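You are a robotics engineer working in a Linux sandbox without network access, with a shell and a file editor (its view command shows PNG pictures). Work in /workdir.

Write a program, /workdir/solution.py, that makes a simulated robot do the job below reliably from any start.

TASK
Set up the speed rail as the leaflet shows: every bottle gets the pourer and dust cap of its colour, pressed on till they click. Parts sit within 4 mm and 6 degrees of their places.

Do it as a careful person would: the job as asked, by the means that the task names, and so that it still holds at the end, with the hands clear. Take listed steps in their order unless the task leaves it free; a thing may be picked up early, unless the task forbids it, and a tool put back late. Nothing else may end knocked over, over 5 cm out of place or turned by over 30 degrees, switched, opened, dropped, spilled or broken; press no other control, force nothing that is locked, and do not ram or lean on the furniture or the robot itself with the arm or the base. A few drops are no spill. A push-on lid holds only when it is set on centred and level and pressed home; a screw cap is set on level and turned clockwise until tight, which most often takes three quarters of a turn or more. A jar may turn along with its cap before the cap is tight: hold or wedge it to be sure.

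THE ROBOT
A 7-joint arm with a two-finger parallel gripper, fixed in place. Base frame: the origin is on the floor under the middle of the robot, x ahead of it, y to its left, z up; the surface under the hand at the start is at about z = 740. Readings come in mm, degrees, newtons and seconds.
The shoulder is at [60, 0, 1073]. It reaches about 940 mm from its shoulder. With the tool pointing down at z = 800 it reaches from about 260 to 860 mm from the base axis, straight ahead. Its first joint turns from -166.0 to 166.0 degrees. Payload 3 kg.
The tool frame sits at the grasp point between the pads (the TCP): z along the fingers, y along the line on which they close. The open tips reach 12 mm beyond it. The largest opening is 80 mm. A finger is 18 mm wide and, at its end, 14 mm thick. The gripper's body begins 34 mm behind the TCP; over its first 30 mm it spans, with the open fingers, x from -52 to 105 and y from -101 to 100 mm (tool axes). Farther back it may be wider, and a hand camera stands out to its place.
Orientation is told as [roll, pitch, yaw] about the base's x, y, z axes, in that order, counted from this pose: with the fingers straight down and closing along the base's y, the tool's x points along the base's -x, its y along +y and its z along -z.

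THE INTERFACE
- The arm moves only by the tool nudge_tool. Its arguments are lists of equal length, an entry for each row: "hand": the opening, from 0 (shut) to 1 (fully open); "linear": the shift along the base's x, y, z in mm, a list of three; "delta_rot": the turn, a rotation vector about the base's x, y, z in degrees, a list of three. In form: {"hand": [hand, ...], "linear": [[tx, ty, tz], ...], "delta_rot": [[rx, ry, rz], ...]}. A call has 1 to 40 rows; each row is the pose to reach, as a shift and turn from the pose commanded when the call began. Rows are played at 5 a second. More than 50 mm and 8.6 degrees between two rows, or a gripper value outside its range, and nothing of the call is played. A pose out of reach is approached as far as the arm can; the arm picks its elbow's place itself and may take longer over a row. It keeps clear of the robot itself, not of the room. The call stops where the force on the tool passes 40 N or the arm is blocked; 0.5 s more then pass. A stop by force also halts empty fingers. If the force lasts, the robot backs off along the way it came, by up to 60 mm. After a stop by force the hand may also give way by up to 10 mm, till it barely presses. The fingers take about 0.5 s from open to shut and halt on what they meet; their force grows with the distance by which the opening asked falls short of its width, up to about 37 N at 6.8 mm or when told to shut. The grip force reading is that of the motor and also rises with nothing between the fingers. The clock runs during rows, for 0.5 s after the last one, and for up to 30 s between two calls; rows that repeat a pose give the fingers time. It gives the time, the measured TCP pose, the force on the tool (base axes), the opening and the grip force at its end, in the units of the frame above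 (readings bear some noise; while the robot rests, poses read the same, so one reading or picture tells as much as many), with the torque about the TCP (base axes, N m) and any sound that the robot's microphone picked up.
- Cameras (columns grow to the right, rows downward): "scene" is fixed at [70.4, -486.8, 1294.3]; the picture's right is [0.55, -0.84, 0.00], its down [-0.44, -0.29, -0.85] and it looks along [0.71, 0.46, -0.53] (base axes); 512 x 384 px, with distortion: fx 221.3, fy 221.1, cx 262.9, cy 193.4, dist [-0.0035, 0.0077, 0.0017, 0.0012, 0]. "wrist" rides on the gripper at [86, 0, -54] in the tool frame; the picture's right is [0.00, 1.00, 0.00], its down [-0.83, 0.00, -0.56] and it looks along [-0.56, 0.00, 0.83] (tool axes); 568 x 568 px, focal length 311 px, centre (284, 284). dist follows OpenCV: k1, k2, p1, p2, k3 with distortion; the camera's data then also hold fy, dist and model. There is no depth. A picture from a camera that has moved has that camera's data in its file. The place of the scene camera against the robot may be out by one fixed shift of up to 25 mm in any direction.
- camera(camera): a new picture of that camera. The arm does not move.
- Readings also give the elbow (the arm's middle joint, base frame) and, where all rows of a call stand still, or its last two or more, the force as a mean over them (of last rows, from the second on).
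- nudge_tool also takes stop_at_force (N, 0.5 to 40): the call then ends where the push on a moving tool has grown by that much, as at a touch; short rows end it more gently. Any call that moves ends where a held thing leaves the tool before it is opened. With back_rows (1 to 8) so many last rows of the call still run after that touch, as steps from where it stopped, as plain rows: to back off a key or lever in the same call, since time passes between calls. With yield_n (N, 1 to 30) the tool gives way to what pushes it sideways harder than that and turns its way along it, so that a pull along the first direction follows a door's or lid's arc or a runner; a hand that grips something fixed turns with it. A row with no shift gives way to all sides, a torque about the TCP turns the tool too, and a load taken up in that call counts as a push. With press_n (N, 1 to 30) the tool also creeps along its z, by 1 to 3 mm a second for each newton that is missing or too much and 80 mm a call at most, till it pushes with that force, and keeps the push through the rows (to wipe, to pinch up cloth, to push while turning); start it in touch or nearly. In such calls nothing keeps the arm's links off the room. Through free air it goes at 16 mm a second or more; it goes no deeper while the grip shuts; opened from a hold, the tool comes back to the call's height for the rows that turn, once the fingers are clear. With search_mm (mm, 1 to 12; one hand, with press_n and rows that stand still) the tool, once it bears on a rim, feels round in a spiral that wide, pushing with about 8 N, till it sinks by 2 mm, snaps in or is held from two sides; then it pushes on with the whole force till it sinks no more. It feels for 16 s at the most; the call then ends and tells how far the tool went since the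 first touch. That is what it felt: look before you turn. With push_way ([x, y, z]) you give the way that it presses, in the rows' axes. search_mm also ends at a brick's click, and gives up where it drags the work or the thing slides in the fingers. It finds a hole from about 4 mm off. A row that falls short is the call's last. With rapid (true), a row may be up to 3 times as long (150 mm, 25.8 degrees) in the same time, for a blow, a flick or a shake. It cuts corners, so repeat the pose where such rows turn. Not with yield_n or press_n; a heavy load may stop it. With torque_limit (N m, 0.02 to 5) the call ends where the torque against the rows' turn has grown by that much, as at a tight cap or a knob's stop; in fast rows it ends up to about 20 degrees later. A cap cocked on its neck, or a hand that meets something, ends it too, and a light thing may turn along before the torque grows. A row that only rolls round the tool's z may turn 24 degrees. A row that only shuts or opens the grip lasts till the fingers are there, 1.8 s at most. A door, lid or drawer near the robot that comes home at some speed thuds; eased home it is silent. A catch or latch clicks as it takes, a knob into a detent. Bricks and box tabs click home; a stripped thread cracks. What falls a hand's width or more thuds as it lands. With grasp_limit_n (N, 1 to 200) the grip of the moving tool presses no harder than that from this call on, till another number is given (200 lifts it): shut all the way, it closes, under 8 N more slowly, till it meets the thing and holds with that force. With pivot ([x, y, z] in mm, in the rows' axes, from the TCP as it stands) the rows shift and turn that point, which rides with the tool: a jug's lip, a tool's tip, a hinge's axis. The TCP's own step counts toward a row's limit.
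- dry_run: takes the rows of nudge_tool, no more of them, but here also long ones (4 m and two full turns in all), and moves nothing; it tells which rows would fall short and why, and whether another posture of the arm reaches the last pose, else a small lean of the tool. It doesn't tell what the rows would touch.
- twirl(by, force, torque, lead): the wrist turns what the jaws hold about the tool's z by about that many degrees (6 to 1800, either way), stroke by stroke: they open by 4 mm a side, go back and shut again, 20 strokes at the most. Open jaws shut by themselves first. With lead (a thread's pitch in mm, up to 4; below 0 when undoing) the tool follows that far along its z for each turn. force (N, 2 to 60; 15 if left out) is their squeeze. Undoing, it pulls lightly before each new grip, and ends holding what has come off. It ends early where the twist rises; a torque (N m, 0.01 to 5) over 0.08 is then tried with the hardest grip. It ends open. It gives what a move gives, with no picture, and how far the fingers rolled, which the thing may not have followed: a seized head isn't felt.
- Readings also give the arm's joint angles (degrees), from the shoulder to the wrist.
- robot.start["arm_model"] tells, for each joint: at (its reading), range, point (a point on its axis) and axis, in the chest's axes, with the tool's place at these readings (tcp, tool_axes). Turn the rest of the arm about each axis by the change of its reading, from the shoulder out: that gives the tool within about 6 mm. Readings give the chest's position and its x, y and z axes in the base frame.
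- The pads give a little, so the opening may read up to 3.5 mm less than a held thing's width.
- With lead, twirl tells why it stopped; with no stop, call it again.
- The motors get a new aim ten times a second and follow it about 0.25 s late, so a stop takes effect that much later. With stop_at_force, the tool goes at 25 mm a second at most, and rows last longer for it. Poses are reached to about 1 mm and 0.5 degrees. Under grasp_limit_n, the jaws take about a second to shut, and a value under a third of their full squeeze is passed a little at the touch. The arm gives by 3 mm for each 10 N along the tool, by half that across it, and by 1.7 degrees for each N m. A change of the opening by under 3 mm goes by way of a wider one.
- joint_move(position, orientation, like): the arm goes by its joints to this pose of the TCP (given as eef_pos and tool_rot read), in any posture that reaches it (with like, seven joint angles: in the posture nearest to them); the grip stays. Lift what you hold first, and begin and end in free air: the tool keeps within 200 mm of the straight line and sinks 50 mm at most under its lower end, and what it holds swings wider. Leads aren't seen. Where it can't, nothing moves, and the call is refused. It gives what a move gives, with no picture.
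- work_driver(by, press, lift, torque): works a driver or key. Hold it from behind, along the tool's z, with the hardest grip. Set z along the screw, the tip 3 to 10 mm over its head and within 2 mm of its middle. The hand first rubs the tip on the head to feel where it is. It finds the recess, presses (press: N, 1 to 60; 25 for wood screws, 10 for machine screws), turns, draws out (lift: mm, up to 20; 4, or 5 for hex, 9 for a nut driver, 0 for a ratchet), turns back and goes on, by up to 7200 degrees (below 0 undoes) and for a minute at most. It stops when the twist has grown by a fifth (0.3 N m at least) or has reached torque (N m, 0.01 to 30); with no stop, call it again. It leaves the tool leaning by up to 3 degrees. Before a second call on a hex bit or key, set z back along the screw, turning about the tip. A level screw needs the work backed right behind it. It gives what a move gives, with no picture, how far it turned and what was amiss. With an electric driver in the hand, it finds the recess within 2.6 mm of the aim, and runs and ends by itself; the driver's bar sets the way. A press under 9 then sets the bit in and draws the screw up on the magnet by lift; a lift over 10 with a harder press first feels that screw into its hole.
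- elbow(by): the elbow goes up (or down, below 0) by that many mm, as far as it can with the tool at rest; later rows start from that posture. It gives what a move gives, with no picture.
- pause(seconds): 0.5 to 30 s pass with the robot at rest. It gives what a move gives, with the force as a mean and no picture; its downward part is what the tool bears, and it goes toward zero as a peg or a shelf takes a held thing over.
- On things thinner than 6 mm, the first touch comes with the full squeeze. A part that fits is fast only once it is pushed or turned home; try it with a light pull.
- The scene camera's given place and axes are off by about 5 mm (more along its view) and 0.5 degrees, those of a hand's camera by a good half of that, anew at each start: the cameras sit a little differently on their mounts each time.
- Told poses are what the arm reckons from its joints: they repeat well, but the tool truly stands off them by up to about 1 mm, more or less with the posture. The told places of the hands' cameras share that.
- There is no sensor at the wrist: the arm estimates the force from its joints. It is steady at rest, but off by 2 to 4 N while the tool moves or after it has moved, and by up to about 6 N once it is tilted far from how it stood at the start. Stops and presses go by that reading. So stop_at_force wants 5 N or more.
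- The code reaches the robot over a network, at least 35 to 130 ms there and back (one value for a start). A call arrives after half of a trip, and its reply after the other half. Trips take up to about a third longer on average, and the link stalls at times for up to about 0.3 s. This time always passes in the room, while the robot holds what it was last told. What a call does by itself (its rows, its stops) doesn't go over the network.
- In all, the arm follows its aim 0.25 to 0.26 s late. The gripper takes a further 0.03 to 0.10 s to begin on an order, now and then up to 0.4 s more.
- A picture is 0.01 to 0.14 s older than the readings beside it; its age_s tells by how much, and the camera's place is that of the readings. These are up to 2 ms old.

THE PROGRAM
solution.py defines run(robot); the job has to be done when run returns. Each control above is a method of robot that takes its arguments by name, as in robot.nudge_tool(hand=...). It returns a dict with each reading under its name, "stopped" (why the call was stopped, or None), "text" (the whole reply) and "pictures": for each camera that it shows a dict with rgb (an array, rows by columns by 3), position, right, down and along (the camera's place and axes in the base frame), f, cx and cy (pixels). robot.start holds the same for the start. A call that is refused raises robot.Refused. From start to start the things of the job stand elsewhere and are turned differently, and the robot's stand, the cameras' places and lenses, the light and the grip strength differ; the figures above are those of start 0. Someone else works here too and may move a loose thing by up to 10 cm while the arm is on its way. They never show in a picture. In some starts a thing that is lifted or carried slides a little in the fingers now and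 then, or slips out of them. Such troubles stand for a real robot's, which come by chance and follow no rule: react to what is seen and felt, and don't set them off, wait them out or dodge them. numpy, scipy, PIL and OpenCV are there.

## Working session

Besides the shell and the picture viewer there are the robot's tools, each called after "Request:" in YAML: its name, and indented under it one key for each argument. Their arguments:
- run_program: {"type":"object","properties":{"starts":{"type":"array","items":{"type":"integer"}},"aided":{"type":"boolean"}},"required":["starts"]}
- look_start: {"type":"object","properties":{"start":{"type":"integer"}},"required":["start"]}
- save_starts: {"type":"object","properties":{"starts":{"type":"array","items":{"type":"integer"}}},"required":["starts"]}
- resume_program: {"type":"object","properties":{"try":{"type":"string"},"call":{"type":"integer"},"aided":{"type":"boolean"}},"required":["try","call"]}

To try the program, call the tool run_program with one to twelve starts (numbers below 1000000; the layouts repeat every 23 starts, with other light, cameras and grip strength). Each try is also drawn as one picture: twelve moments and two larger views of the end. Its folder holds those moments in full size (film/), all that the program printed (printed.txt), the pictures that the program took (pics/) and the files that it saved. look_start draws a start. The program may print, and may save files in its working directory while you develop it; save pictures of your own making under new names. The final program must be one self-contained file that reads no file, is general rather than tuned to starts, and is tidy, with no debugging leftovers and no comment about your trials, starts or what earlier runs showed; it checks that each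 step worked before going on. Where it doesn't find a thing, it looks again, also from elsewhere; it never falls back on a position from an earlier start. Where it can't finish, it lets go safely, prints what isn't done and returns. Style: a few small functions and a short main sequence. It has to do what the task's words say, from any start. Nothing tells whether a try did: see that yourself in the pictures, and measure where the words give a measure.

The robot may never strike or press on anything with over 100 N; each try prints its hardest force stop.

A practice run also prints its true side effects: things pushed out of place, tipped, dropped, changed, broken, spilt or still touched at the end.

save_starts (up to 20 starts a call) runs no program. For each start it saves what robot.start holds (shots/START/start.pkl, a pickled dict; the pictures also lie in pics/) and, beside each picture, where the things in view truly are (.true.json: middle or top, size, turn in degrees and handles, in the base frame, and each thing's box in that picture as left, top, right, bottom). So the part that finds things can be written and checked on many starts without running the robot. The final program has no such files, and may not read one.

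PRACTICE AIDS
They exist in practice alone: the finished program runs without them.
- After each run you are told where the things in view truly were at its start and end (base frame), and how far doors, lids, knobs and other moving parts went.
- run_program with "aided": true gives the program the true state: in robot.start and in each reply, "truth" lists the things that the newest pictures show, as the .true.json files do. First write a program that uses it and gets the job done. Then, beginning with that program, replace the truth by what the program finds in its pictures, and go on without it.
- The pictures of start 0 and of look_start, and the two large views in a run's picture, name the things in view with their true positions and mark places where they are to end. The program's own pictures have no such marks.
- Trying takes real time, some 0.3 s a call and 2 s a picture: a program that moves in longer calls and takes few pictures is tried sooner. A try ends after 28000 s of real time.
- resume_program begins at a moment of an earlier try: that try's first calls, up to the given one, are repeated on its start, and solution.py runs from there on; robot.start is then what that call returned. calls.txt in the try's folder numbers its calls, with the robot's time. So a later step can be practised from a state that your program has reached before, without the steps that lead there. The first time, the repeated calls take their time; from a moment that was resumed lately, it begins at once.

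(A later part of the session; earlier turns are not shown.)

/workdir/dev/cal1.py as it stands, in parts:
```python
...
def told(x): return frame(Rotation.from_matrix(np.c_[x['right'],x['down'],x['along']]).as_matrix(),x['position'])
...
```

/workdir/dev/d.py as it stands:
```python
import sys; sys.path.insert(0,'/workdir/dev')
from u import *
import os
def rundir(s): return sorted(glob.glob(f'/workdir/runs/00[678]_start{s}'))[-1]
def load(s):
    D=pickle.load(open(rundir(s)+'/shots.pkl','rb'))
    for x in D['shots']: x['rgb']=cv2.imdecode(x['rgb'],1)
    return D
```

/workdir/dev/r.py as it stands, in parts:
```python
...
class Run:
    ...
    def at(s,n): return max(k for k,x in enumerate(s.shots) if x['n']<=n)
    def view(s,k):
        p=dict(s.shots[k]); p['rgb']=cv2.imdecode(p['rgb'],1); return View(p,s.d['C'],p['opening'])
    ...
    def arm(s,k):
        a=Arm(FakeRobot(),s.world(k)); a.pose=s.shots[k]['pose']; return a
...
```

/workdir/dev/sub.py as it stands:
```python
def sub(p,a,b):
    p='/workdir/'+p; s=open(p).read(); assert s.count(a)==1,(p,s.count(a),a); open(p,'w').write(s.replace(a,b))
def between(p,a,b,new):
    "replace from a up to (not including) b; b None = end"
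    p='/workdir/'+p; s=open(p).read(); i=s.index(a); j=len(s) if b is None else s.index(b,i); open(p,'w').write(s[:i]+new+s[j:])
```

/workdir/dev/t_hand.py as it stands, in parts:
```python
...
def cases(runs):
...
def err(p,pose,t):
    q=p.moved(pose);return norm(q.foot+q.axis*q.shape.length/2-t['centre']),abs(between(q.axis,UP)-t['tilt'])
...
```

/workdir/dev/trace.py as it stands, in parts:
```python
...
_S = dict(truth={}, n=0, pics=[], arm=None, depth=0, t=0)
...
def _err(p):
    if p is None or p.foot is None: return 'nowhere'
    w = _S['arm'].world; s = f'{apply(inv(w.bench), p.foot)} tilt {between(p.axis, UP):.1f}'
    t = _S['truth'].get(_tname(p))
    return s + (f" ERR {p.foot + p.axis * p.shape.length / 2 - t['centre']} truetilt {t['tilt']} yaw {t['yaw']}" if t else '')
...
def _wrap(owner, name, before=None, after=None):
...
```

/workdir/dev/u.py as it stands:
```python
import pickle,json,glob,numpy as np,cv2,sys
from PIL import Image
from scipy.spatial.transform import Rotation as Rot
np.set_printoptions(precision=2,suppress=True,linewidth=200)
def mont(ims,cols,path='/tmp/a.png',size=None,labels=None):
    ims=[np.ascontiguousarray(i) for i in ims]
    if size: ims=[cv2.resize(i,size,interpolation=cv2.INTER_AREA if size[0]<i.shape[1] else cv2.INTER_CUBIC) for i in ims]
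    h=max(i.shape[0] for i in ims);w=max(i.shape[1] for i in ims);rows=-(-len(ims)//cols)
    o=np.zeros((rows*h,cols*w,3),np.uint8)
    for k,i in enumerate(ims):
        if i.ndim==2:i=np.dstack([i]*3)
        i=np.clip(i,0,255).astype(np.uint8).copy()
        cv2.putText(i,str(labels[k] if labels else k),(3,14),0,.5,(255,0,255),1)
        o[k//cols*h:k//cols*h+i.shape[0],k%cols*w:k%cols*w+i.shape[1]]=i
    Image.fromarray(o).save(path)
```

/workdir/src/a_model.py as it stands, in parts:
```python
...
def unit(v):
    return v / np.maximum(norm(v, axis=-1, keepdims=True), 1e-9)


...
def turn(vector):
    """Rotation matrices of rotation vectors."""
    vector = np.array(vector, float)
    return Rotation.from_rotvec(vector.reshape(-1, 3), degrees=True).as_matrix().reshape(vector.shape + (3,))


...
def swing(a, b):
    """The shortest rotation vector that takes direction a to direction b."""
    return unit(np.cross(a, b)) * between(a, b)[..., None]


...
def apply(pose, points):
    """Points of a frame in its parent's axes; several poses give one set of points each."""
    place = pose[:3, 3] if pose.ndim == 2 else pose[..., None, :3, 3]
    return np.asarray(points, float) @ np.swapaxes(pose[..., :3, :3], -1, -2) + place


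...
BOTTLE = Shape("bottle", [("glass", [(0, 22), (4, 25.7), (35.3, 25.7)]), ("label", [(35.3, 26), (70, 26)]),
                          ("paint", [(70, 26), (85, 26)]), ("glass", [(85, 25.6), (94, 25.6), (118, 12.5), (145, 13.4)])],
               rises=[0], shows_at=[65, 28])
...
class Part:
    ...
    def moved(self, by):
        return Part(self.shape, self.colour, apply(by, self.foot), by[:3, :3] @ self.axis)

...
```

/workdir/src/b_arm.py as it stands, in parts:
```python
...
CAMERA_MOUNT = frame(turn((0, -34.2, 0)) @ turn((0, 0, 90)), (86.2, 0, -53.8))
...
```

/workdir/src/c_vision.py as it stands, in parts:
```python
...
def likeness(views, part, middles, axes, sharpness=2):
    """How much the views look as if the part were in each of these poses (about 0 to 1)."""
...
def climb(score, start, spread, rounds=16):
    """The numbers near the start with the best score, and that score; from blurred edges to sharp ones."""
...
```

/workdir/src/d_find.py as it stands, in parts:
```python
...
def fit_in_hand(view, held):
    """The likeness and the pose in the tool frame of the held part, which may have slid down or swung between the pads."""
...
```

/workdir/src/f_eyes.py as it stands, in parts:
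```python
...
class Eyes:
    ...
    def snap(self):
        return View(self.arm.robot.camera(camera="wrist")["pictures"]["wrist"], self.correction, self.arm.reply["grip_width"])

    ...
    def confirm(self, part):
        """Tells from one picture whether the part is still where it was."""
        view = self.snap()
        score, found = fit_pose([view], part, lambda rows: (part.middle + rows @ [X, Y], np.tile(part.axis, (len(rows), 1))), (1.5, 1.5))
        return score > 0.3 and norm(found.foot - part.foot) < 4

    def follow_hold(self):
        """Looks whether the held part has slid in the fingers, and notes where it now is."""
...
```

```bash
cd /workdir; cat src/e_plan.py src/f_eyes.py
```

```text
# ---------------------------------------------------------------- planning how to move a part

# Where the pads may pinch each shape: (height, cost). Costs from ASIDE_ONLY on are too loose for seating it.
ASIDE_ONLY, SCOOP = 40, 70
PINCHES = {BOTTLE: [(131, 0), (86, 8), (74, 8), (60, 10), (40, 40), (22, 50)], POURER: [(28.5, 0), (25.5, 2), (44, 45)],
           CAP: [(24, 0), (19, 2), (12, 40)], JIGGER: [(68, 0), (54, 3), (35, 40)]}
EASY = {True: 35, False: 70}  # the cost up to which a move is easy, for an upright part and a lying one
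FIRM_LEVER = 40  # with its weight farther to the side, a bottle swings between the pads
ALL_ROUND = frame(turn(np.arange(0, 360, 7.5)[:, None] * UP), np.zeros(3))
FINGER_BALLS = sum(len(box_balls(*box, radius)) for box, radius in zip(hand_boxes(0), (3, 3, 5, 5, 5, 5)))


@dataclass
class Hold:
    """A way to hold a shape: the tool's pose beside the upright shape, which may be turned about its axis."""
    pose: np.ndarray
    width: float
    widest: float
    cost: float


@dataclass
class Stance:
    """A pose of the tool at a part, and how far the fingers open there."""
    cost: float = np.inf
    pose: np.ndarray = None
    opening: int = 0


@dataclass
class Move:
    """How a part gets to a goal; the cost is infinite if there is no way."""
    cost: float = np.inf
    part: Part = None
    goal: Part = None
    hold: Hold = None
    pick: Stance = None
    drop: Stance = None

    def __bool__(self):
        return bool(self.cost < np.inf)


def pinches(shape):
    """Holds with the pads on either side of the axis, the fingers at each slant to it."""
    for (height, cost), slant, shallow in product(PINCHES[shape], range(-140, 141, 10), (0, 3, 5.5)):
        rotation, across = turn(slant * Y) @ TOOL_DOWN, abs(np.sin(np.radians(slant)))
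        pose = frame(rotation, height * UP - 3 * rotation[:, 2] + shallow * np.sign(slant) * X)
        x, _, z = apply(pose, grid(range(-9, 10), [0], range(-6, 13))).T
        width = 2 * np.sqrt(np.max(shape.radius_at(z) ** 2 - x ** 2))
        balls = hand_balls(round(width))
        balls = balls[balls[:, 3] > 3]
        room = min((shape.distance(apply(pose, balls[:, :3]), -drop * UP, UP) - balls[:, 3]).min() for drop in (0, 10))
        if room > 2.5 and (across > 0.4 or not shallow):
            yield Hold(pose, width, 2 * shape.radius_at(np.arange(z.min(), shape.length)).max(), cost + 1.5 * shallow)


def scoops(shape):
    """Rough holds, askew or end to end, that get a small lying part out of a corner."""
    axis = heading(0, shape.rises[0])
    lying = Part(shape, "", shape.depth(axis) * UP - 0.45 * shape.length * axis * (1, 1, 0), axis)
    for yaw, pitch, aside, tips in product(range(0, 360, 20), range(-45, 46, 15), (0, -5, 5), (3, 6)):
        rotation = tool_rotation(pitch * Y, yaw)
        ends = lying.skin @ rotation[:, 1]
        pads = (ends.max() + ends.min()) / 2 * rotation[:, 1] + aside * heading(yaw) + (tips + 9 * abs(rotation[2]).sum()) * UP
        pose = inv(lying.pose) @ frame(rotation, pads - 3 * rotation[:, 2])
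        yield Hold(pose, 10, np.ptp(ends), SCOOP + 2 * abs(aside) + tips + 20 * abs(rotation[0, 1]))


@cache
def holds(shape):
    return [*pinches(shape), *(scoops(shape) if shape in (POURER, CAP) else ())]


def lever(poses, part):
    """How far to the side of the fingers a bottle's weight hangs."""
    return norm((poses[..., :3, 3] - part.foot - 56 * part.axis)[..., :2], axis=-1) * (part.shape is BOTTLE)


def all_round(hold, part):
    """The tool's poses for this hold all round the part, and what each costs by the tool's lean and the load's lever."""
    poses = part.pose @ (ALL_ROUND if hold.cost < SCOOP else ALL_ROUND[:not part.upright]) @ hold.pose
    lean, skew, load = between(poses[:, :3, 2], -UP), abs(poses[:, 2, 1]), lever(poses, part)
    usable = (lean < 76) & (skew < 0.45)
    return poses[usable], (lean / 6 + lean ** 2 / 250 + 40 * skew + load / 3 + 40 * (load > FIRM_LEVER))[usable]


def best_stance(arm, hold, part, others):
    """The easiest of the ways round the part that leave room for the hand and the arm."""
    def room(balls):
        return np.min(arm.world.distance(apply(poses, balls[:, :3]), others) - balls[:, 3], 1, initial=99)

    def crowding(room, least, scale):
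        return np.where(room > least, scale / np.clip(room, least, 12 * least) - scale / 12 / least, np.inf)

    poses, cost = all_round(hold, part)
    cost = cost + crowding(room(hand_balls(0)[FINGER_BALLS:]), 3, 100)
    poses, cost = poses[cost < np.inf], cost[cost < np.inf]
    openings = round(hold.widest) + np.array([16, 8])
    fingers = np.array([crowding(room(hand_balls(opening)[:FINGER_BALLS]), 1.2, 25) for opening in openings]) + [[0], [6]]
    cost, openings = cost + fingers.min(0), openings[fingers.argmin(0)]
    poses, openings, cost = (values[cost < np.inf] for values in (poses, openings, cost))
    if not len(poses):
        return Stance()
    wrist, joints = arm.wrist_clearance(poses, others)
    twist = abs(wrap(lean_and_yaw(poses)[1] - bearing(poses[:, :3, 3])))
    cost = cost + crowding(wrist, 5, 100) + crowding(joints, 5, 100) + twist / 30
    for failed in arm.failed:
        cost += 40 * ((norm((poses - failed)[:, :3, 3], axis=1) < 70) & (norm((poses - failed)[:, :3, :3], axis=(1, 2)) < 0.6))
    return Stance(cost.min(), poses[cost.argmin()], openings[cost.argmin()])


def can_pick(arm, part, others):
    return any(best_stance(arm, hold, part, others).cost < np.inf for hold in holds(part.shape))


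def plan_move(arm, part, goal, others):
    """The easiest way to pick the part up and to let go of it at the goal, among these other parts."""
    def least_cost(hold):
        return hold.cost + sum(np.min(all_round(hold, end)[1], initial=np.inf) for end in (part, goal))

    best = Move()
    usable = [hold for hold in holds(part.shape) if hold.cost < ASIDE_ONLY or not goal.done]
    for least, hold in sorted(((least_cost(hold), hold) for hold in usable), key=first):
        if least >= best.cost - 5:
            break
        pick = best_stance(arm, hold, part, others)
        if hold.cost + pick.cost >= best.cost or (goal.done and lever(pick.pose, part) > FIRM_LEVER):
            continue
        drop = best_stance(arm, hold, goal, others)
        if hold.cost + pick.cost + drop.cost < best.cost:
            best = Move(hold.cost + pick.cost + drop.cost, part, goal, hold, pick, drop)
    return best


def plan_for_later(arm, part, moved=None):
    """The move to the seat, from the part's pose or a moved one, with all else as it will be when its turn comes."""
    world = arm.world
    others = [world.seated(other) if STEPS.index(other.shape) <= STEPS.index(part.shape) else other for other in world.placed([part])]
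    return plan_move(arm, moved or part, world.seated(part), others)


def spare_spots(world, part):
    """A few roomy spots on the table in front of the board, within easy reach, the best first."""
    spots = apply(world.bench, grid(range(-320, -225 - int(part.shape.length / 3), 15), range(-460, 461, 20), [TABLE]))
    taken = np.vstack([other.skin for other in world.placed()])
    room = norm((spots[:, None] - taken)[..., :2], axis=2).min(1) - part.shape.length / 2
    cost = abs(norm(spots[:, :2], axis=1) - 480) / 4 + norm(spots - part.foot, axis=1) / 25 - np.minimum(room, 90)
    for _ in range(5):
        spot = spots[cost.argmin()]
        cost[norm(spots - spot, axis=1) < 100] = np.inf
        yield spot


def poses_on(world, part, spot):
    """Ways to leave the part on a spot: standing and, unless it stands now, lying with its top away from the robot."""
    shape = part.shape
    lying = [] if part.upright else heading(bearing(spot) + np.arange(-110, 111, 55), shape.rises[0])
    return [part.at(world.resting(shape, spot + (shape.middle - shape.length / 2) * axis, axis), axis) for axis in [UP, *lying]]


def plan_aside(arm, part, others):
    """A move to a spare spot, from which the part will be easy to seat."""
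    best, lowest = Move(), np.inf
    if not can_pick(arm, part, others):
        return best
    for spot in spare_spots(arm.world, part):
        for goal in poses_on(arm.world, part, spot):
            move = plan_move(arm, part, goal, others)
            if move.cost < lowest and (cost := move.cost + plan_for_later(arm, part, goal).cost) < lowest:
                best, lowest = move, cost
        if lowest < best.cost + EASY[part.upright]:
            break
    return best


def plan_clearing(arm, part, waiting=()):
    """A move that sets the part aside or, if it is hemmed in, a neighbour that is in its way."""
    world, waiting = arm.world, (*waiting, part)
    move = plan_aside(arm, part, world.placed([part]))
    if move or len(waiting) > 2 or not can_pick(arm, part, [other for other in world.placed([part]) if other.done]):
        return move
    near = sorted(((norm(other.middle - part.middle), other) for other in world.placed(waiting) if not other.done), key=first)[:4]
    hindering = [other for _, other in near if can_pick(arm, part, world.placed([part, other]))]
    for other in hindering + [other for gap, other in near if gap < 200]:
        move = move or plan_clearing(arm, other, waiting)
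    return move


def plan_seating(arm, part):
    """The next move toward seating the part: straight to its seat if that is easy, else by way of a spare spot."""
    others = arm.world.placed([part])
    direct = plan_move(arm, part, arm.world.seated(part), others)
    if direct.cost < EASY[part.upright] + 25 * part.moves:
        return direct
    detour = plan_aside(arm, part, others) if direct else plan_clearing(arm, part)
    return detour if detour.cost < direct.cost - 20 else direct


def will_be_hemmed_in(arm, part):
    """Whether the bottles in the rail will make it much harder to get at the part."""
    later = plan_for_later(arm, part).cost
    return later > EASY[part.upright] and later >= plan_move(arm, part, arm.world.seated(part), []).cost + 15


# ---------------------------------------------------------------- looking

CLEARLY_THERE = 0.4  # the least likeness of a part in close views


class Eyes:
    """Takes the wrist camera to where it sees well, and keeps the world up to date."""

    def __init__(self, arm):
        self.arm, self.world, self.correction = arm, arm.world, np.eye(4)

    def snap(self):
        return View(self.arm.robot.camera(camera="wrist")["pictures"]["wrist"], self.correction, self.arm.reply["grip_width"])

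    def view_poses(self, point, distance):
        """Tool poses that have the point in the clear part of the picture, the camera's places, and what each costs."""
        yaw, pitch, across, up, farther = grid((-80, -40, 0, 40, 80, 120), range(-35, 40, 18), (-27, 0, 27), (-3, 12, 27), (0, 50, 110)).T
        rotation = tool_rotation(pitch[:, None] * Y, yaw + bearing(point))
        sight = unit(np.c_[np.tan(np.radians(np.c_[across, -up])), np.ones(len(up))]) @ CAMERA_MOUNT[:3, :3].T
        eyes = point - (distance + farther)[:, None] * np.einsum("nij,nj->ni", rotation, sight)
        cost = abs(yaw) / 12 + abs(pitch) / 6 + abs(across) / 9 + abs(up - 12) / 6 + farther / 6
        return frame(rotation, eyes - rotation @ CAMERA_MOUNT[:3, 3]), eyes, cost

    def look(self, point, sides, distance, part=None):
        """Views of the point from as near to these directions as the arm gets."""
        if self.arm.twisted:
            self.arm.unwind()
        poses, eyes, cost = self.view_poses(point, distance)
        room, joints = self.arm.clearance(poses)
        cost += 1000 * ((room < 22) | (joints < 12)) - 4 * np.clip(self.world.in_sight(point, eyes, part), -12, 12)
        views = []
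        for side in sides:
            apart = np.min([between(unit(eyes - point), unit(view.pose[:3, 3] - point)) for view in views], 0, initial=36)
            for k in np.argsort(cost + 0.8 * between(unit(eyes - point), side) - 1.5 * apart)[:5]:
                if cost[k] < 900 and self.arm.try_travel(poses[k]):
                    views.append(self.snap())
                    break
        return views

    def look_closely(self, part, point):
        sides = heading(bearing(-point) + np.array([80, 0, -80]), np.array([64, 52, 64]))
        return self.look(point, sides, 150 + 0.6 * part.shape.length, part)

    def find_bench(self):
        """Finds the rail and the leaflet, and on the rail's marks how the camera truly sits."""
        arm, world, views = self.arm, self.world, []
        for side in (15, 45, -15, 75, -45, 30, 0):
            arm.unwind(side)
            views.append(self.snap())
            grey, bench = max(guess_bench(views[-1]), key=first, default=(0, None))
            if grey > 0.7:
                break
        else:
            raise Trouble("the rail is not in sight")
        world.bench, world.leaflet = bench, find_leaflet(views, bench)
        for yaw, pitch, roll in ((0, -10, 0), (70, 20, 0), (0, 10, 25), (-70, 20, 0), (0, 10, -25), (0, 35, 0)):
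            rotation = tool_rotation((roll, pitch, 0), bearing(bench[:3, 0]) + yaw)
            if arm.try_travel(frame(rotation, apply(bench, (-70, 50, RAIL_TOP)) - rotation @ apply(CAMERA_MOUNT, (0, -50, 355)))):
                views.append(self.snap())
        views += self.sweep()
        self.correction, world.bench = calibrate(views, bench)
        views = [View(view.picture, self.correction, view.opening) for view in views]
        world.leaflet = find_leaflet(views, world.bench)
        return views

    def sweep(self, shift=0):
        """Views of the whole table."""
        views = []
        for x, y in [(-190, y) for y in (-420, -140, 140, 420)] + [(110, y) for y in (420, 140, -140, -420)]:
            point = apply(self.world.bench, (x + shift, y + shift, BOARD))
            views += self.look(point, heading(bearing(-point) + shift + np.array([75, -75]), 68), 340)
        return views

    def survey(self):
        """Finds the bench and all the parts."""
        views = self.find_bench()
        self.world.unknown = 0
        find_parts(self.world, views, self.world.parts)
        if missing := [part for part in self.world.parts if part.foot is None]:
            self.search(missing)
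        for part in sorted(self.world.placed(), key=lambda part: bearing(part.foot)):
            self.locate(part)

    def measure(self, part):
        """Looks closely at where the part is thought to be; tells whether it is there."""
        centre = part.foot + part.shape.length / 2 * part.axis
        views = self.look_closely(part, centre)
        guesses = [part] + [guess for _, guess in guess_poses(self.world, views, part, centre)]
        score, found = max((settle(views, guess) for guess in guesses), key=first)
        if len(views) > 1 and score > CLEARLY_THERE:
            part.foot, part.axis = found.foot, found.axis
            return True
        return False

    def search(self, parts, near=None):
        """Looks for parts round a place, then all over the table, twice from different sides."""
        for shift in ([] if near is None else [None]) + [40, -40]:
            if shift is None:
                views = self.look(near * (1, 1, 0) + BOARD * UP, heading(bearing(-near) + np.array([130, 45, -45, -130]), 66), 270)
            else:
                views = self.sweep(shift)
            find_parts(self.world, views, parts)
            for part in parts:
                if part.foot is not None and not self.measure(part):
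                    part.foot = None
            parts = [part for part in parts if part.foot is None]
            if not parts:
                return

    def locate(self, part):
        if not self.measure(part):
            self.search([part], near=part.foot)

    def look_after_mishap(self, part, where):
        """Finds a part again that may have fallen at this place, and the loose ones that it may have hit."""
        self.arm.robot.pause(seconds=3)
        seated = self.world.seated(part)
        if part.foot is None and norm((where - seated.foot)[:2]) < 25:
            part.foot, part.axis = seated.foot + 5 * UP, UP
        if part.foot is None:
            self.search([part], near=where)
        else:
            self.locate(part)
        for other in self.world.placed([part]):
            if not other.done and norm((other.middle - where)[:2]) < 70 + part.shape.length:
                self.locate(other)

    def confirm(self, part):
        """Tells from one picture whether the part is still where it was."""
        view = self.snap()
        score, found = fit_pose([view], part, lambda rows: (part.middle + rows @ [X, Y], np.tile(part.axis, (len(rows), 1))), (1.5, 1.5))
        return score > 0.3 and norm(found.foot - part.foot) < 4

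    def follow_hold(self):
        """Looks whether the held part has slid in the fingers, and notes where it now is."""
        held = self.arm.held
        score, found = fit_in_hand(self.snap(), held)
        slid = score > 0.28 and (norm(found.foot - held.foot) > 3.5 or between(found.axis, held.axis) > 6)
        if slid:
            self.arm.held = found
        return slid

    def check_seat(self, part, clicked=False):
        """Looks at the part's seat from the front of the rail and notes whether it sits there. Gives the views."""
        goal, front = self.world.seated(part), bearing(-self.world.bench[:3, 0])
        views = self.look(goal.middle, heading(front + np.array([40, 0, -40]), 35), 130 + 0.7 * part.shape.length, part)
        score, found = settle(views, goal)
        seen = score > CLEARLY_THERE - 0.1 and norm(found.foot - goal.foot) < 3.5 and between(found.axis, UP) < 5
        if seen:
            part.foot, part.axis = found.foot, found.axis
        part.done = bool(seen or clicked)
        return views
```

```bash
cd /workdir; cat src/g_job.py dev/trace.py dev/sub.py dev/lg.py dev/r.py
```

```text
# ---------------------------------------------------------------- handling the parts

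HOVER = 45.0  # how far over a grasp or a goal the last straight stretch begins


def hover_over(pose):
    """The pose from which the fingers come down on either side of a part."""
    return shifted(pose, HOVER * unit(UP - pose[2, 1] * pose[:3, 1]))


def take(arm, part, hold, stance):
    """From the hover pose, grips the part."""
    stop = arm.play(line(arm.pose, stance.pose, 5), settle=1, stop_at_force=10)
    if stop and norm((arm.pose - stance.pose)[:3, 3]) > 3:
        arm.failed.append(stance.pose)
        raise Trouble(f"the way down to the {part} is blocked")
    if not max(hold.width - 5, 3) < arm.grip(0) < hold.widest + 4:
        arm.failed.append(stance.pose)
        arm.grip(stance.opening)
        raise Trouble(f"the fingers missed the {part}")
    arm.held, part.foot, part.done = part.moved(inv(arm.pose)), None, False


def rise(arm, by=HOVER):
    if stop := arm.play(line(arm.pose, shifted(arm.pose, by * UP), 8)):
        raise Trouble(stop)


def pose_for(arm, goal, about):
    """The tool's pose, turned about like this one, at which the held part is at the goal."""
    rotation = turn(swing(about[:3, :3] @ arm.held.axis, goal.axis)) @ about[:3, :3]
    return frame(rotation, goal.foot - rotation @ arm.held.foot)


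def stance_for(arm, goal):
    """The easiest stance in which the held part is at the goal, for the hold as it now is."""
    width = arm.reply["grip_width"]
    return best_stance(arm, Hold(inv(arm.held.pose), width, width, 0), goal, arm.world.placed())


def carry(arm, eyes, move):
    """Brings the held part over its goal, and anew if it slides on the way; gives the pose at which it will be there."""
    rise(arm, HOVER + 110 * (lever(arm.pose, arm.held.moved(arm.pose)) > FIRM_LEVER))
    slid = eyes.follow_hold()
    for _ in range(3):
        stance = stance_for(arm, move.goal) if slid else move.drop
        if stance.cost == np.inf:
            break
        pose = pose_for(arm, move.goal, stance.pose)
        arm.travel(shifted(pose, HOVER * UP), onward=[pose])
        if not (slid := eyes.follow_hold()):
            return pose
    raise Trouble(f"the {move.part} has slid too far in the fingers")


def lower(arm, pose, beyond, force):
    """Goes down to the pose, and a little beyond, until it meets this force; gives the height left."""
    arm.play(line(arm.pose, shifted(pose, -beyond * UP), 3.5), settle=1, stop_at_force=force)
    return (arm.pose - pose)[2, 3]


def feel_in(arm, force):
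    """Feels round for the hole on whose rim the held part has landed."""
    arm.play([arm.pose], settle=5, press_n=force, search_mm=5, push_way=[0, 0, -1])
    arm.pose = read_pose(arm.reply)


def set_down(arm, pose, into_pocket):
    if lower(arm, pose, 1, 7) > 8 and into_pocket:
        feel_in(arm, 9)
        lower(arm, frame(arm.pose[:3, :3], (*arm.pose[:2, 3], pose[2, 3])), 1, 7)


def press_on(arm, pose):
    """Presses the held part home; tells whether it clicked."""
    arm.heard = ""
    if lower(arm, pose, 8, 14) > 8 and "snap" not in arm.heard:
        feel_in(arm, 16)
    if "snap" not in arm.heard:
        if (arm.pose - pose)[2, 3] > 8:
            raise Trouble(f"the {arm.held} does not go on")
        lower(arm, arm.pose, 12, 22)
    return "snap" in arm.heard


def let_go(arm, part, opening):
    left = arm.held.moved(arm.pose)
    arm.held, part.foot, part.axis = None, left.foot, left.axis
    arm.grip(opening)
    rise(arm)


def face_label(arm, eyes, bottle):
    """Turns a bottle in its pocket until its label faces the front."""
    world, hold = arm.world, min(holds(BOTTLE), key=lambda hold: hold.cost + hold.pose[2, 2])
    for turns in range(5):
        off = wrap(bearing(-world.bench[:3, 0]) - label_bearing(eyes.check_seat(bottle), bottle))
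        if not bottle.done or abs(off) < 2.5 + turns / 2 or turns == 4:
            return
        start = frame(turn((bearing(bottle.foot) + 20 - off / 2) * UP), bottle.foot) @ hold.pose
        end = frame(turn((bearing(bottle.foot) + 20 + off / 2) * UP), world.seated(bottle).foot) @ hold.pose
        arm.travel(hover_over(start), opening=42)
        take(arm, bottle, hold, Stance(0, start, 42))
        rise(arm, 4)
        arm.play(next(arm.routes(shifted(end, 4 * UP), 40)), settle=1)
        lower(arm, end, 2, 7)
        let_go(arm, bottle, 42)


def approach(arm, eyes, move):
    """Goes over the part; tells whether it is still where the move expects it."""
    part, expected = move.part, move.part.foot
    for looked_again in (False, True):
        arm.travel(hover_over(move.pick.pose), move.pick.opening, [move.pick.pose])
        if eyes.confirm(part, 12 if looked_again else 4):
            return True
        eyes.locate(part)
        if part.foot is None or norm(part.foot - expected) > 3:
            return False
    arm.failed.append(move.pick.pose)
    return False


def carry_out(arm, eyes, move):
    """Makes one move and looks how it ended."""
    part, goal = move.part, move.goal
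    if approach(arm, eyes, move):
        push_on = goal.done and arm.world.host(part)
        loosely_on = push_on and norm((part.foot - goal.foot) / (4, 4, 12)) < 1
        take(arm, part, move.hold, move.pick)
        pose = pose_for(arm, goal, arm.pose) if loosely_on else carry(arm, eyes, move)
        clicked = press_on(arm, pose) if push_on else set_down(arm, pose, goal.done)
        let_go(arm, part, move.drop.opening)
        part.moves += 1
        if goal.done and part.shape is BOTTLE:
            face_label(arm, eyes, part)
        elif goal.done:
            eyes.check_seat(part, clicked)
        if not part.done:
            eyes.locate(part)


def put_away(arm, part):
    """Sets the held part down on a spare spot or, failing that, on whatever is under it."""
    world, width, now = arm.world, arm.reply["grip_width"], arm.held.moved(arm.pose)
    for goal in (goal for spot in spare_spots(world, now) for goal in poses_on(world, now, spot)):
        stance = stance_for(arm, goal)
        if stance.cost < np.inf and arm.try_travel(shifted(stance.pose, HOVER * UP), onward=[stance.pose]):
            break
    lower(arm, arm.pose, arm.held.moved(arm.pose).skin[:, 2].min() - TABLE, 7)
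    let_go(arm, part, width + 12)


def free_hand(arm, part):
    """After a mishap, backs off upward and empties the hand."""
    with suppress(Trouble):
        if arm.pose[2, 3] < 1020:
            rise(arm)
    with suppress(Trouble):
        if arm.held:
            put_away(arm, part)


def attempt(arm, eyes, move):
    """Makes a move; if it goes wrong, frees the hand and finds the part and its neighbours again."""
    try:
        carry_out(arm, eyes, move)
    except Trouble as trouble:
        print(f"Trying again: {trouble}.")
        where = arm.pose[:3, 3]
        free_hand(arm, move.part)
        eyes.look_after_mishap(move.part, where)


# ---------------------------------------------------------------- the job

def clear_the_rail(arm, eyes):
    """Sets aside the small parts that would be hard to get at once the bottles stand in the rail."""
    for part in arm.world.placed():
        for _ in range(5):
            if part.shape is BOTTLE or part.foot is None or part.moves or not will_be_hemmed_in(arm, part):
                break
            if not (move := plan_clearing(arm, part)):
                break
            attempt(arm, eyes, move)


def seat(arm, eyes, part):
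    """Brings a part to its place, in as many moves as that takes."""
    host = arm.world.host(part)
    for _ in range(8):
        if part.foot is None:
            eyes.search([part])
        if part.done or part.foot is None or (host and not host.done):
            return
        if move := plan_seating(arm, part):
            attempt(arm, eyes, move)
        else:
            eyes.locate(part)


def set_up_rail(arm, eyes):
    eyes.survey()
    clear_the_rail(arm, eyes)
    for shape in STEPS:
        parts = [part for part in arm.world.parts if part.shape is shape]
        for part in sorted(parts, key=lambda part: part.foot is None or part.upright):
            seat(arm, eyes, part)


def run(robot):
    world = World([Part(shape, colour) for shape in STEPS for colour in (["steel"] if shape is JIGGER else COLOURS)])
    arm = Arm(robot, world)
    try:
        set_up_rail(arm, Eyes(arm))
    except (Trouble, robot.Refused) as trouble:
        print(f"Stopped: {trouble}.")
    with suppress(Trouble, robot.Refused):
        free_hand(arm, arm.held)
        arm.unwind()
    left = [str(part) for part in world.parts if not part.done]
    print(f"Not done: {', '.join(left)}." if left else "The speed rail is set up.")


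# ======== development tracing (never part of the final file)
import pickle as _pickle, time as _time, traceback as _tb
np.set_printoptions(precision=1, suppress=True, linewidth=200)
_S = dict(truth={}, n=0, pics=[], arm=None, depth=0, t=0)
_NAME = dict(black='rum', yellow='pineapple', white='syrup', red='bitter', green='lime')
def _log(*a): print('%4d %5.0f %4.0f' % (_S['n'], _S['t'], _time.process_time()), ' ' * _S['depth'], *a, file=_S['f'], flush=True)
def _tname(p): return 'short jigger' if p.shape is JIGGER else f'small {_NAME[p.colour]} bottle' if p.shape is BOTTLE else str(p)
def _err(p):
    if p is None or p.foot is None: return 'nowhere'
    w = _S['arm'].world; s = f'{apply(inv(w.bench), p.foot)} tilt {between(p.axis, UP):.1f}'
    t = _S['truth'].get(_tname(p))
    return s + (f" ERR {p.foot + p.axis * p.shape.length / 2 - t['centre']} truetilt {t['tilt']} yaw {t['yaw']}" if t else '')
class _Robot:
    def __init__(s, r): s.r, s.start, s.Refused = r, r.start, r.Refused
    def __getattr__(s, k):
        def call(**kw):
            rep = getattr(s.r, k)(**kw); _S['n'] += 1; _S['t'] = rep.get('t', _S['t'])
            if k == 'camera':
                _S['truth'].update({t['name']: t for t in rep.get('truth', [])}); p = rep['pictures'][kw['camera']]; a = _S['arm']
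                _S['pics'].append(dict(p, rgb=cv2.imencode('.png', p['rgb'])[1], n=_S['n'], tag=_S.get('tag'), truth=rep.get('truth'), opening=a.reply['grip_width'], pose=a.pose,
                                       held=a.held and (str(a.held), a.held.foot, a.held.axis), parts=[(str(q), q.foot, q.axis, q.done) for q in a.world.parts]))
            elif k == 'dry_run':
                if 'fall short' in rep['text']: _log('DRY', rep['text'].split('(', 1)[-1][:70].replace('\n', ' '), np.round(_S['arm'].reply['joint angles']))
            elif (rep['stopped'] and 'as was asked' not in rep['stopped']) or rep.get('heard') or 'press_n' in kw or 'out of reach' in rep['text'] or k != 'nudge_tool':
                _log('>', k, {a: b for a, b in kw.items() if a not in ('hand', 'linear', 'delta_rot', 'like', 'position', 'orientation')}, 'STOP' if rep['stopped'] else '', (rep['stopped'] or '')[:110], rep.get('heard'), 'F', rep['wrist_force'], 'w', rep['grip_width'], 'at', rep['eef_pos'], rep['text'].split('\n')[0][:300] if 'press_n' in kw else '')
            return rep
        return call
def _wrap(owner, name, before=None, after=None):
    g = owner if isinstance(owner, dict) else None
    f = g.get(name) if g else getattr(owner, name, None)
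    if f is None: return
    def w(*a, **k):
        if before: _log(name, before(*a, **k))
        _S['depth'] += 1; old = _S.get('tag'); _S['tag'] = name + ' ' + ' '.join(str(x) for x in a if isinstance(x, Part))
        try: r = f(*a, **k)
        except Exception as e:
            if not getattr(e, 'told', 0): _log('EXC', name, repr(e)); e.told = 1
            raise
        finally: _S['depth'] -= 1; _S['tag'] = old
        if after and (txt := after(r, *a, **k)): _log(name, '=', txt)
        return r
    g.__setitem__(name, w) if g else setattr(owner, name, w)
def _desc(m):
    if not m: return 'NONE'
    h = m.hold; sl = np.degrees(np.arctan2(-h.pose[0, 2], -h.pose[2, 2])); q = h.pose[:3, 3] + 3 * h.pose[:3, 2]
    return f"{m.part} -> {'SEAT' if m.goal.done else _err(m.goal).split(' ERR')[0]} " + 'h%.0f sl%.0f off%.1f cost %.0f+%.0f+%.0f lean %.0f op %d' % (q[2], sl, abs(q[0]), h.cost, m.pick.cost, m.drop.cost, between(m.pick.pose[:3, 2], -UP), m.pick.opening)
def _q(a): return f"q {np.round(a.reply['joint angles']).astype(int)}"
_G = globals()
_wrap(Arm, '__init__', after=lambda r, s, *a: _S.update(arm=s))
_wrap(Eyes, '__init__', after=lambda r, s, *a: _S.update(eyes=s))
_wrap(Eyes, 'find_bench', after=lambda r, s: f"{len(r)} {s.world.bench[:3, 3]} {s.correction[:3, 3]} leaflet {(inv(s.world.bench) @ s.world.leaflet)[:3, 3]}")
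_wrap(Eyes, 'measure', after=lambda r, s, p, *a: f"{p} {r} {max(_S.pop('sc', [0])):.2f} {_err(p)}")
_wrap(Eyes, 'search', before=lambda s, ps, near=None: [str(p) for p in ps])
_wrap(Eyes, 'confirm', after=lambda r, s, p: f"{r} {_S['fit'][0]:.2f} {_S['fit'][1].foot - p.foot}")
_wrap(Eyes, 'check_seat', after=lambda r, s, p, *g: f"{p} {p.done} {max(_S.pop('sc', [0])):.2f} {_err(p)}")
_wrap(_G, 'find_parts', after=lambda r, w, v, ps, *a: [str(p) for p in ps if p.foot is None])
_wrap(_G, 'carry_out', before=lambda a, e, m: _desc(m))
_wrap(_G, 'carry')
_wrap(_G, 'put_away', before=lambda *a: '')
_wrap(_G, 'press_on')
_wrap(_G, 'plan_seating', after=lambda r, a, p: '' if r else f'NO PLAN {p}')
_wrap(_G, 'take', after=lambda r, a, p, h, st: f"w {a.reply['grip_width']} of {h.width:.1f} F {a.reply['finger_force']} {_q(a)}")
_wrap(_G, 'fit_in_hand', after=lambda r, v, h, *a: f"{r[0]:.2f} shift {r[1].foot - h.foot} swing {swing(h.axis, r[1].axis)[1]:.1f} | prior {_err(h.moved(_S['arm'].pose)).split('tilt', 1)[1]} | fit {_err(r[1].moved(_S['arm'].pose)).split('tilt', 1)[1]}")
_wrap(_G, 'lower', after=lambda r, a, *x: f"{r:.1f} F {a.reply['wrist_force']}")
_wrap(_G, 'label_bearing', after=lambda r, v, b: str(r))
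def _spy(name, note):
    f = _G[name]
    def w(*a, **k):
        r = f(*a, **k); note(r); return r
    _G[name] = w
_spy('settle', lambda r: _S.setdefault('sc', []).append(r[0]) if not _S['tag'].startswith('find_parts') else None)
_spy('fit_pose', lambda r: _S.update(fit=r))
_run = run
def run(robot):
    _S['f'] = open('log.txt', 'w')
    try: _run(_Robot(robot))
    except Exception: _log(_tb.format_exc()); print(_tb.format_exc()[-400:])
    w = _S['arm'].world; _log('END', [str(p) for p in w.parts if not p.done])
    _pickle.dump(dict(shots=_S['pics'], bench=w.bench, leaflet=w.leaflet, C=_S['eyes'].correction), open('shots.pkl', 'wb'))
def sub(p,a,b):
    p='/workdir/'+p; s=open(p).read(); assert s.count(a)==1,(p,s.count(a),a); open(p,'w').write(s.replace(a,b))
def between(p,a,b,new):
    "replace from a up to (not including) b; b None = end"
    p='/workdir/'+p; s=open(p).read(); i=s.index(a); j=len(s) if b is None else s.index(b,i); open(p,'w').write(s[:i]+new+s[j:])
#!/usr/bin/env python
# lg.py run from to [exclude-regex] [width]
import sys,re
run,a,b=sys.argv[1],int(sys.argv[2]),int(sys.argv[3]);ex=sys.argv[4] if len(sys.argv)>4 else '^$';W=int(sys.argv[5]) if len(sys.argv)>5 else 170
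out=[];dry=0
for l in open(f'/workdir/runs/{run}/log.txt'):
    t=l.split()
    if not t or not t[0].isdigit() or not a<=int(t[0])<=b: continue
    if 'DRY' in l:
        dry+=1
        if dry>1: continue
    else: dry=0
    s=' '.join(t[:1]+t[3:]).replace('[ ','[').replace(' ]',']').replace('truetilt','tt').replace('stopped in row','row').replace('the force on the tool changed by as much as was asked; the commanded pose now lies on the r','force')
    if not re.search(ex,s): out.append(s[:W])
print('\n'.join(out[:45]));print('...%d more'%(len(out)-45) if len(out)>45 else '')
# load a traced run: R=Run('009_start0'); R.view(k); R.world(k); R.arm(k)
from h import *
from u import mont
class FakeRobot:
    def __init__(s): s.start=pickle.load(open('/workdir/shots/0/start.pkl','rb'))
    def dry_run(s,**k): return dict(text='')
class Run:
    def __init__(s,name):
        s.d=pickle.load(open(glob.glob(f'/workdir/runs/{name}/shots.pkl')[0],'rb')); s.shots=s.d['shots']
    def at(s,n): return max(k for k,x in enumerate(s.shots) if x['n']<=n)
    def view(s,k):
        p=dict(s.shots[k]); p['rgb']=cv2.imdecode(p['rgb'],1); return View(p,s.d['C'],p['opening'])
    def world(s,k):
        ps=[]
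        for n,f,a,d in s.shots[k]['parts']:
            c,nm=n.split(' ',1); ps.append(Part(next(x for x in STEPS if x.name==nm),c,f,a,d))
        return World(ps,s.d['bench'],s.d['leaflet'],0)
    def arm(s,k):
        a=Arm(FakeRobot(),s.world(k)); a.pose=s.shots[k]['pose']; return a
def part_of(w,n): return next(p for p in w.parts if str(p)==n)
```

```bash
cd /workdir; cat dev/t_hand.py dev/h.py dev/par.sh; nproc; free -g; ls runs | tr '\n' ' '
```

```text
# in-hand fits against truth: uses the hold noted at the grip as the prior
import sys; sys.path.insert(0,'/workdir/dev')
from r import *
def cases(runs):
    for run in runs:
        R=Run(run);held=None
        for k,x in enumerate(R.shots):
            if not x['held']: held=None;continue
            c,nm=x['held'][0].split(' ',1);sh=next(s for s in STEPS if s.name==nm)
            held=held or Part(sh,c,*x['held'][1:])
            tr=[t for t in x['truth'] or [] if ident(t['name'])==(sh,c)]
            if tr: yield run,x['n'],R.view(k),held,x['pose'],tr[0]
def err(p,pose,t):
    q=p.moved(pose);return norm(q.foot+q.axis*q.shape.length/2-t['centre']),abs(between(q.axis,UP)-t['tilt'])
if __name__=='__main__':
    ims=[];lab=[];E=[]
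    for run,n,v,h,pose,t in cases(sys.argv[1:]):
        s,f=fit_in_hand(v,h);e0,e1=err(h,pose,t),err(f,pose,t);E.append((*e0,*e1))
        if max(e0[0],e1[0])>2.6 or max(e0[1],e1[1])>3.5:
            print(run[4:],n,h,'%.2f prior %.1f %.0f fit %.1f %.0f'%(s,*e0,*e1),f.foot-h.foot)
            ims+=[draw(v,h.moved(pose)),draw(v,f.moved(pose))];lab+=[n,'fit']
    print(len(E),np.mean(E,0));mont(ims[:24],6,labels=lab)
import sys; sys.path.insert(0,'/workdir/dev')
from d import *
import time
for f in sorted(glob.glob('/workdir/src/*.py')): exec(compile(open(f).read(),f,'exec'))
CAL=pickle.load(open('/workdir/dev/cal.pkl','rb'))
NAME=dict(rum='black',pineapple='yellow',syrup='white',bitter='red',lime='green')
def ident(n):
    if 'jigger' in n: return JIGGER,'steel'
    if n.endswith('bottle'): return BOTTLE,NAME[n.split()[1]]
    if 'pourer' in n: return POURER,n.split()[0]
    if 'cap' in n: return CAP,n.split()[0]
    return None,None
def draw(view,part,size=200,pad=1.5,mid=None,ax=None):
    mid=part.middle if mid is None else mid;ax=part.axis if ax is None else ax
    sh=part.shape;eye=unit(view.pose[:3,3]-mid);ac=unit(np.cross(ax,eye))
    m=sketches(sh)[min(int((180-between(eye,ax))//4),44)].T@np.array([np.cross(ac,ax),ac,ax])+mid-sh.middle*ax
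    uv=view.project(m);c=(uv.max(0)+uv.min(0))/2;r=max((uv.max(0)-uv.min(0)).max()/2*pad,10);k=size/2/r
    im=cv2.warpAffine(view.rgb,np.array([[k,0,size/2-k*c[0]],[0,k,size/2-k*c[1]]]),(size,size),flags=cv2.INTER_CUBIC)
    for p in uv[:EDGE_MARKS]: cv2.circle(im,tuple(np.round((p-c)*k+size/2).astype(int)),1,(0,255,255),-1)
    return im
#!/bin/bash
# par.sh script args... : splits args over two processes
export OMP_NUM_THREADS=1 OPENBLAS_NUM_THREADS=1 OPENCV_FOR_THREADS_NUM=1
s=$1; shift; a=(); b=(); i=0
for x in "$@"; do if (( i%2 )); then b+=($x); else a+=($x); fi; i=$((i+1)); done
python $s ${a[@]} > /tmp/o1 2>&1 & python $s ${b[@]} > /tmp/o2 2>&1; wait; cat /tmp/o1 /tmp/o2
2
               total        used        free      shared  buff/cache   available
Mem:               3           0           3           0           0           3
Swap:              0           0           0
003_start0 004_start1 005_start1 006_start0 006_start12 007_start1 007_start10 007_start11 007_start2 007_start3 007_start4 007_start5 007_start6 007_start7 007_start8 007_start9 008_start13 008_start14 008_start15 008_start16 008_start17 008_start18 008_start19 008_start20 008_start21 008_start22 009_start0 009_start1 010_start0 010_start4 010_start7 011_start4 012_start4 013_start1 013_start2 013_start3 013_start4 013_start5 013_start6 014_start10 014_start11 014_start2 014_start5 014_start8 014_start9 
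```

```bash
cd /workdir/dev; cat > /tmp/e.py <<'E'
import sys; sys.path.insert(0,'/workdir/dev')
from sub import *
sub('src/f_eyes.py','''    def confirm(self, part):
        """Tells from one picture whether the part is still where it was."""''','''    def confirm(self, part, within):
        """Tells from one picture whether the part is still this near to where it was."""''')
sub('src/f_eyes.py','norm(found.foot - part.foot) < 4','norm(found.foot - part.foot) < within')
sub('dev/trace.py',"after=lambda r, s, p: f\"{r} {_S['fit']","after=lambda r, s, p, *a: f\"{r} {_S['fit']")
E
python /tmp/e.py
cat > t_hand2.py <<'E'
import sys; sys.path.insert(0,'/workdir/dev')
from t_hand import *
rows=[]
for run,n,v,h,pose,t in cases(sys.argv[1:]):
    tool=v.told@inv(CAMERA_MOUNT)
    s,f=fit_in_hand(v,h)
    def near(rows,sharp):
        sw=turn(rows[:,3:]*Y); return likeness([v],h,apply(tool,sw@h.middle+rows[:,:3]),(sw@h.axis)@tool[:3,:3].T,sharp)-0.02*np.square(rows/(1,1,1,2)).sum(1)
    _,s0=climb(near,np.zeros(4),(0.7,0.7,0.7,1.5))
    e0,e1=err(h,pose,t),err(f,pose,t)
    d=norm(f.foot-h.foot);a=between(f.axis,h.axis)
    if d>3.5 or a>6 or e0[0]>3 or e0[1]>5: print(run[4:],n,h,'s %.2f s0 %.2f gain %.2f d %.1f a %.1f | prior %.1f %.0f fit %.1f %.0f'%(s,s0,s-s0,d,a,*e0,*e1))
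    rows.append(s0)
print(len(rows),np.percentile(rows,[0,5,50]))
E
time ./par.sh t_hand2.py 010_start0 010_start4 010_start7 013_start1 013_start2 013_start3 013_start4 013_start5 013_start6
```

```text
start7 413 yellow bottle s 0.58 s0 0.54 gain 0.05 d 5.2 a 2.2 | prior 1.3 0 fit 1.5 2
start2 337 black bottle s 0.51 s0 0.49 gain 0.03 d 6.1 a 3.9 | prior 0.5 1 fit 0.8 5
start2 341 black bottle s 0.50 s0 0.43 gain 0.07 d 7.9 a 4.5 | prior 1.0 0 fit 2.3 3
start6 252 black bottle s 0.55 s0 0.53 gain 0.02 d 4.1 a 4.2 | prior 1.8 1 fit 2.6 3
start6 256 black bottle s 0.41 s0 0.40 gain 0.01 d 5.1 a 1.6 | prior 1.4 0 fit 3.7 1
start6 447 red bottle s 0.54 s0 0.54 gain 0.00 d 5.5 a 2.3 | prior 0.6 0 fit 2.9 2
193 [0.3  0.49 0.7 ]
start4 446 yellow bottle s 0.58 s0 0.56 gain 0.03 d 4.5 a 2.1 | prior 1.3 1 fit 1.0 1
start1 437 white bottle s 0.37 s0 0.36 gain 0.02 d 8.4 a 5.5 | prior 1.7 1 fit 5.0 4
start1 440 white bottle s 0.37 s0 0.34 gain 0.02 d 7.9 a 5.4 | prior 1.7 0 fit 3.5 0
start1 701 white pourer s 0.61 s0 0.61 gain 0.00 d 4.1 a 0.6 | prior 1.2 2 fit 5.1 1
start1 749 yellow pourer s 0.70 s0 0.36 gain 0.33 d 5.9 a 0.3 | prior 5.2 0 fit 1.2 0
start1 752 yellow pourer s 0.73 s0 0.37 gain 0.36 d 6.2 a 1.4 | prior 5.2 0 fit 1.4 1
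start1 888 black dust cap s 0.85 s0 0.72 gain 0.13 d 5.8 a 1.9 | prior 3.4 2 fit 5.0 2
start3 295 red dust cap s 0.70 s0 0.66 gain 0.04 d 1.5 a 5.0 | prior 2.0 7 fit 1.7 2
start3 298 red dust cap s 0.60 s0 0.56 gain 0.04 d 1.5 a 4.7 | prior 2.0 7 fit 1.7 2
start3 653 white pourer s 0.34 s0 0.34 gain 0.00 d 0.6 a 0.7 | prior 3.0 0 fit 3.2 1
start5 347 black bottle s 0.46 s0 0.42 gain 0.03 d 5.2 a 2.2 | prior 3.0 1 fit 6.0 1
start5 388 green bottle s 0.50 s0 0.48 gain 0.02 d 4.6 a 5.8 | prior 3.0 0 fit 4.8 6
start5 396 green bottle s 0.50 s0 0.49 gain 0.01 d 0.9 a 1.4 | prior 3.5 3 fit 1.6 2
start5 836 black dust cap s 0.80 s0 0.80 gain 0.00 d 0.6 a 0.2 | prior 3.1 0 fit 3.3 0
start5 894 green dust cap s 0.77 s0 0.75 gain 0.01 d 1.1 a 2.2 | prior 3.1 0 fit 2.8 2
start5 918 steel jigger s 0.55 s0 0.55 gain -0.00 d 0.9 a 0.1 | prior 3.2 0 fit 2.3 0
160 [0.06 0.39 0.68]
real	0m19.511s
user	0m34.111s
sys	0m1.216s
```

```bash
cd /workdir/dev; cat > /tmp/e.py <<'E'
import sys; sys.path.insert(0,'/workdir/dev')
from sub import *
between('src/d_find.py','def fit_in_hand','def label_bearing','''def slid_in_hand(view, held):
    """The held part's new pose in the tool frame, if it has clearly slid down or swung between the pads."""
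    tool = view.told @ inv(CAMERA_MOUNT)
    down = unit(-tool[2, :3] * (1, 0, 1))

    def poses(rows):  # down, across, toward a pad, swing
        swung = turn(rows[:, 3:] * Y)
        return swung @ held.middle + rows[:, :3] @ [down, np.cross(Y, down), Y], swung @ held.axis

    def fit(usual, share):
        def score(rows, sharpness):
            middles, axes = poses(rows)
            doubt = 0.25 * np.tanh(np.square(rows / usual).sum(1) / 10)
            return likeness([view], held, apply(tool, middles), axes @ tool[:3, :3].T, sharpness) - doubt

        return climb(score, np.zeros(4), np.multiply(usual, share))[::-1]

    loose = (8, 1, 1, 30 if held.shape is BOTTLE else 3)
    firm, _ = fit((1, 1, 1, 2), 0.7)
    best, numbers = max((fit(loose, share) for share in (0.2, (0.6, 0.5, 0.5, 0.1), (0.2, 0.5, 0.5, 0.8))), key=first)
    return held.at(*(values[0] for values in poses(numbers[None]))) if best > max(firm + 0.1, 0.28) else None


''')
between('src/f_eyes.py','    def follow_hold','    def check_seat','''    def follow_hold(self):
        """Looks whether the held part has slid in the fingers, and notes where it now is."""
        slid = slid_in_hand(self.snap(), self.arm.held)
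        self.arm.held = slid or self.arm.held
        return bool(slid)

''')
between('dev/trace.py',"_wrap(_G, 'fit_in_hand'","_wrap(_G, 'lower'",'''_wrap(_G, 'slid_in_hand', after=lambda r, v, h: f"prior {_err(h.moved(_S['arm'].pose)).split('tilt', 1)[1]}" + (f" SLID {r.foot - h.foot} swing {swing(h.axis, r.axis)[1]:.1f} | fit {_err(r.moved(_S['arm'].pose)).split('tilt', 1)[1]}" if r else ''))
''')
E
python /tmp/e.py
cat > t_hand2.py <<'E'
import sys; sys.path.insert(0,'/workdir/dev')
from t_hand import cases, err
from r import *
for run,n,v,h,pose,t in cases(sys.argv[1:]):
    f=slid_in_hand(v,h)
    if f: print(run[4:],n,h,'prior %.1f %.0f fit %.1f %.0f'%(*err(h,pose,t),*err(f,pose,t)))
E
./par.sh t_hand2.py 010_start0 010_start4 010_start7 013_start1 013_start2 013_start3 013_start4 013_start5 013_start6 009_start1; cd ..; ./mk.sh
```

```text
start1 749 yellow pourer prior 5.2 0 fit 1.2 0
start1 752 yellow pourer prior 5.2 0 fit 1.4 1
start1 884 black dust cap prior 2.5 2 fit 1.2 0
start1 888 black dust cap prior 3.4 2 fit 5.0 2
start1 321 black bottle prior 49.3 40 fit 7.5 2
1512 solution.py
```

Request:
run_program:
  starts: [8]
  aided: true

```text
start 8: the program ran to its end; ended at 1638 s after 938 calls; force stops 0; side effects: none; picture: runs/015_start8/film.png
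truly, at the start (base frame, mm): small rum bottle middle [660.0, -256.0, 822.0], turned 41.0 degrees; small pineapple bottle middle [691.0, 569.0, 766.0], turned -2.0 degrees; small syrup bottle middle [535.0, -255.0, 822.0], turned 74.0 degrees; small bitter bottle middle [781.0, 434.0, 822.0], turned -119.0 degrees; small lime bottle middle [697.0, 355.0, 822.0], turned -53.0 degrees; short jigger middle [743.0, 15.0, 791.0], turned -162.0 degrees; black pourer middle [629.0, 387.0, 780.0], turned 16.0 degrees; black dust cap middle [579.0, -163.0, 768.0], turned 111.0 degrees; yellow pourer middle [480.0, 373.0, 770.0], turned 50.0 degrees; yellow dust cap middle [746.0, -341.0, 758.0], turned 46.0 degrees; white pourer middle [478.0, 293.0, 770.0], turned -110.0 degrees; white dust cap middle [777.0, 173.0, 768.0], turned 142.0 degrees; red pourer middle [587.0, 117.0, 767.0], turned 74.0 degrees; red dust cap middle [706.0, -341.0, 758.0], turned 41.0 degrees; green pourer middle [616.0, 490.0, 770.0], turned -126.0 degrees; green dust cap middle [448.0, 4.0, 758.0], turned -54.0 degrees
truly, at the end (base frame, mm): small rum bottle middle [663.0, 256.0, 830.0], turned -84.0 degrees; small pineapple bottle middle [691.0, 569.0, 766.0], turned -2.0 degrees; small syrup bottle middle [664.0, 111.0, 830.0], turned -89.0 degrees; small bitter bottle middle [663.0, 40.0, 830.0], turned -90.0 degrees; small lime bottle middle [664.0, -32.0, 830.0], turned -88.0 degrees; short jigger middle [665.0, -99.0, 799.0], turned 89.0 degrees; black pourer middle [663.0, 256.0, 912.0], turned 57.0 degrees; black dust cap middle [663.0, 256.0, 932.0], turned 137.0 degrees; yellow pourer middle [384.0, 261.0, 770.0], turned -41.0 degrees; yellow dust cap middle [746.0, -341.0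, 758.0], turned 46.0 degrees; white pourer middle [664.0, 111.0, 912.0], turned -62.0 degrees; white dust cap middle [664.0, 111.0, 932.0], turned 179.0 degrees; red pourer middle [663.0, 40.0, 912.0], turned 113.0 degrees; red dust cap middle [663.0, 40.0, 932.0], turned 75.0 degrees; green pourer middle [664.0, -32.0, 912.0], turned 135.0 degrees; green dust cap middle [664.0, -32.0, 932.0], turned -58.0 degrees
Trying again: the white pourer slipped from the fingers.
Not done: yellow bottle, yellow pourer, yellow dust cap.
```

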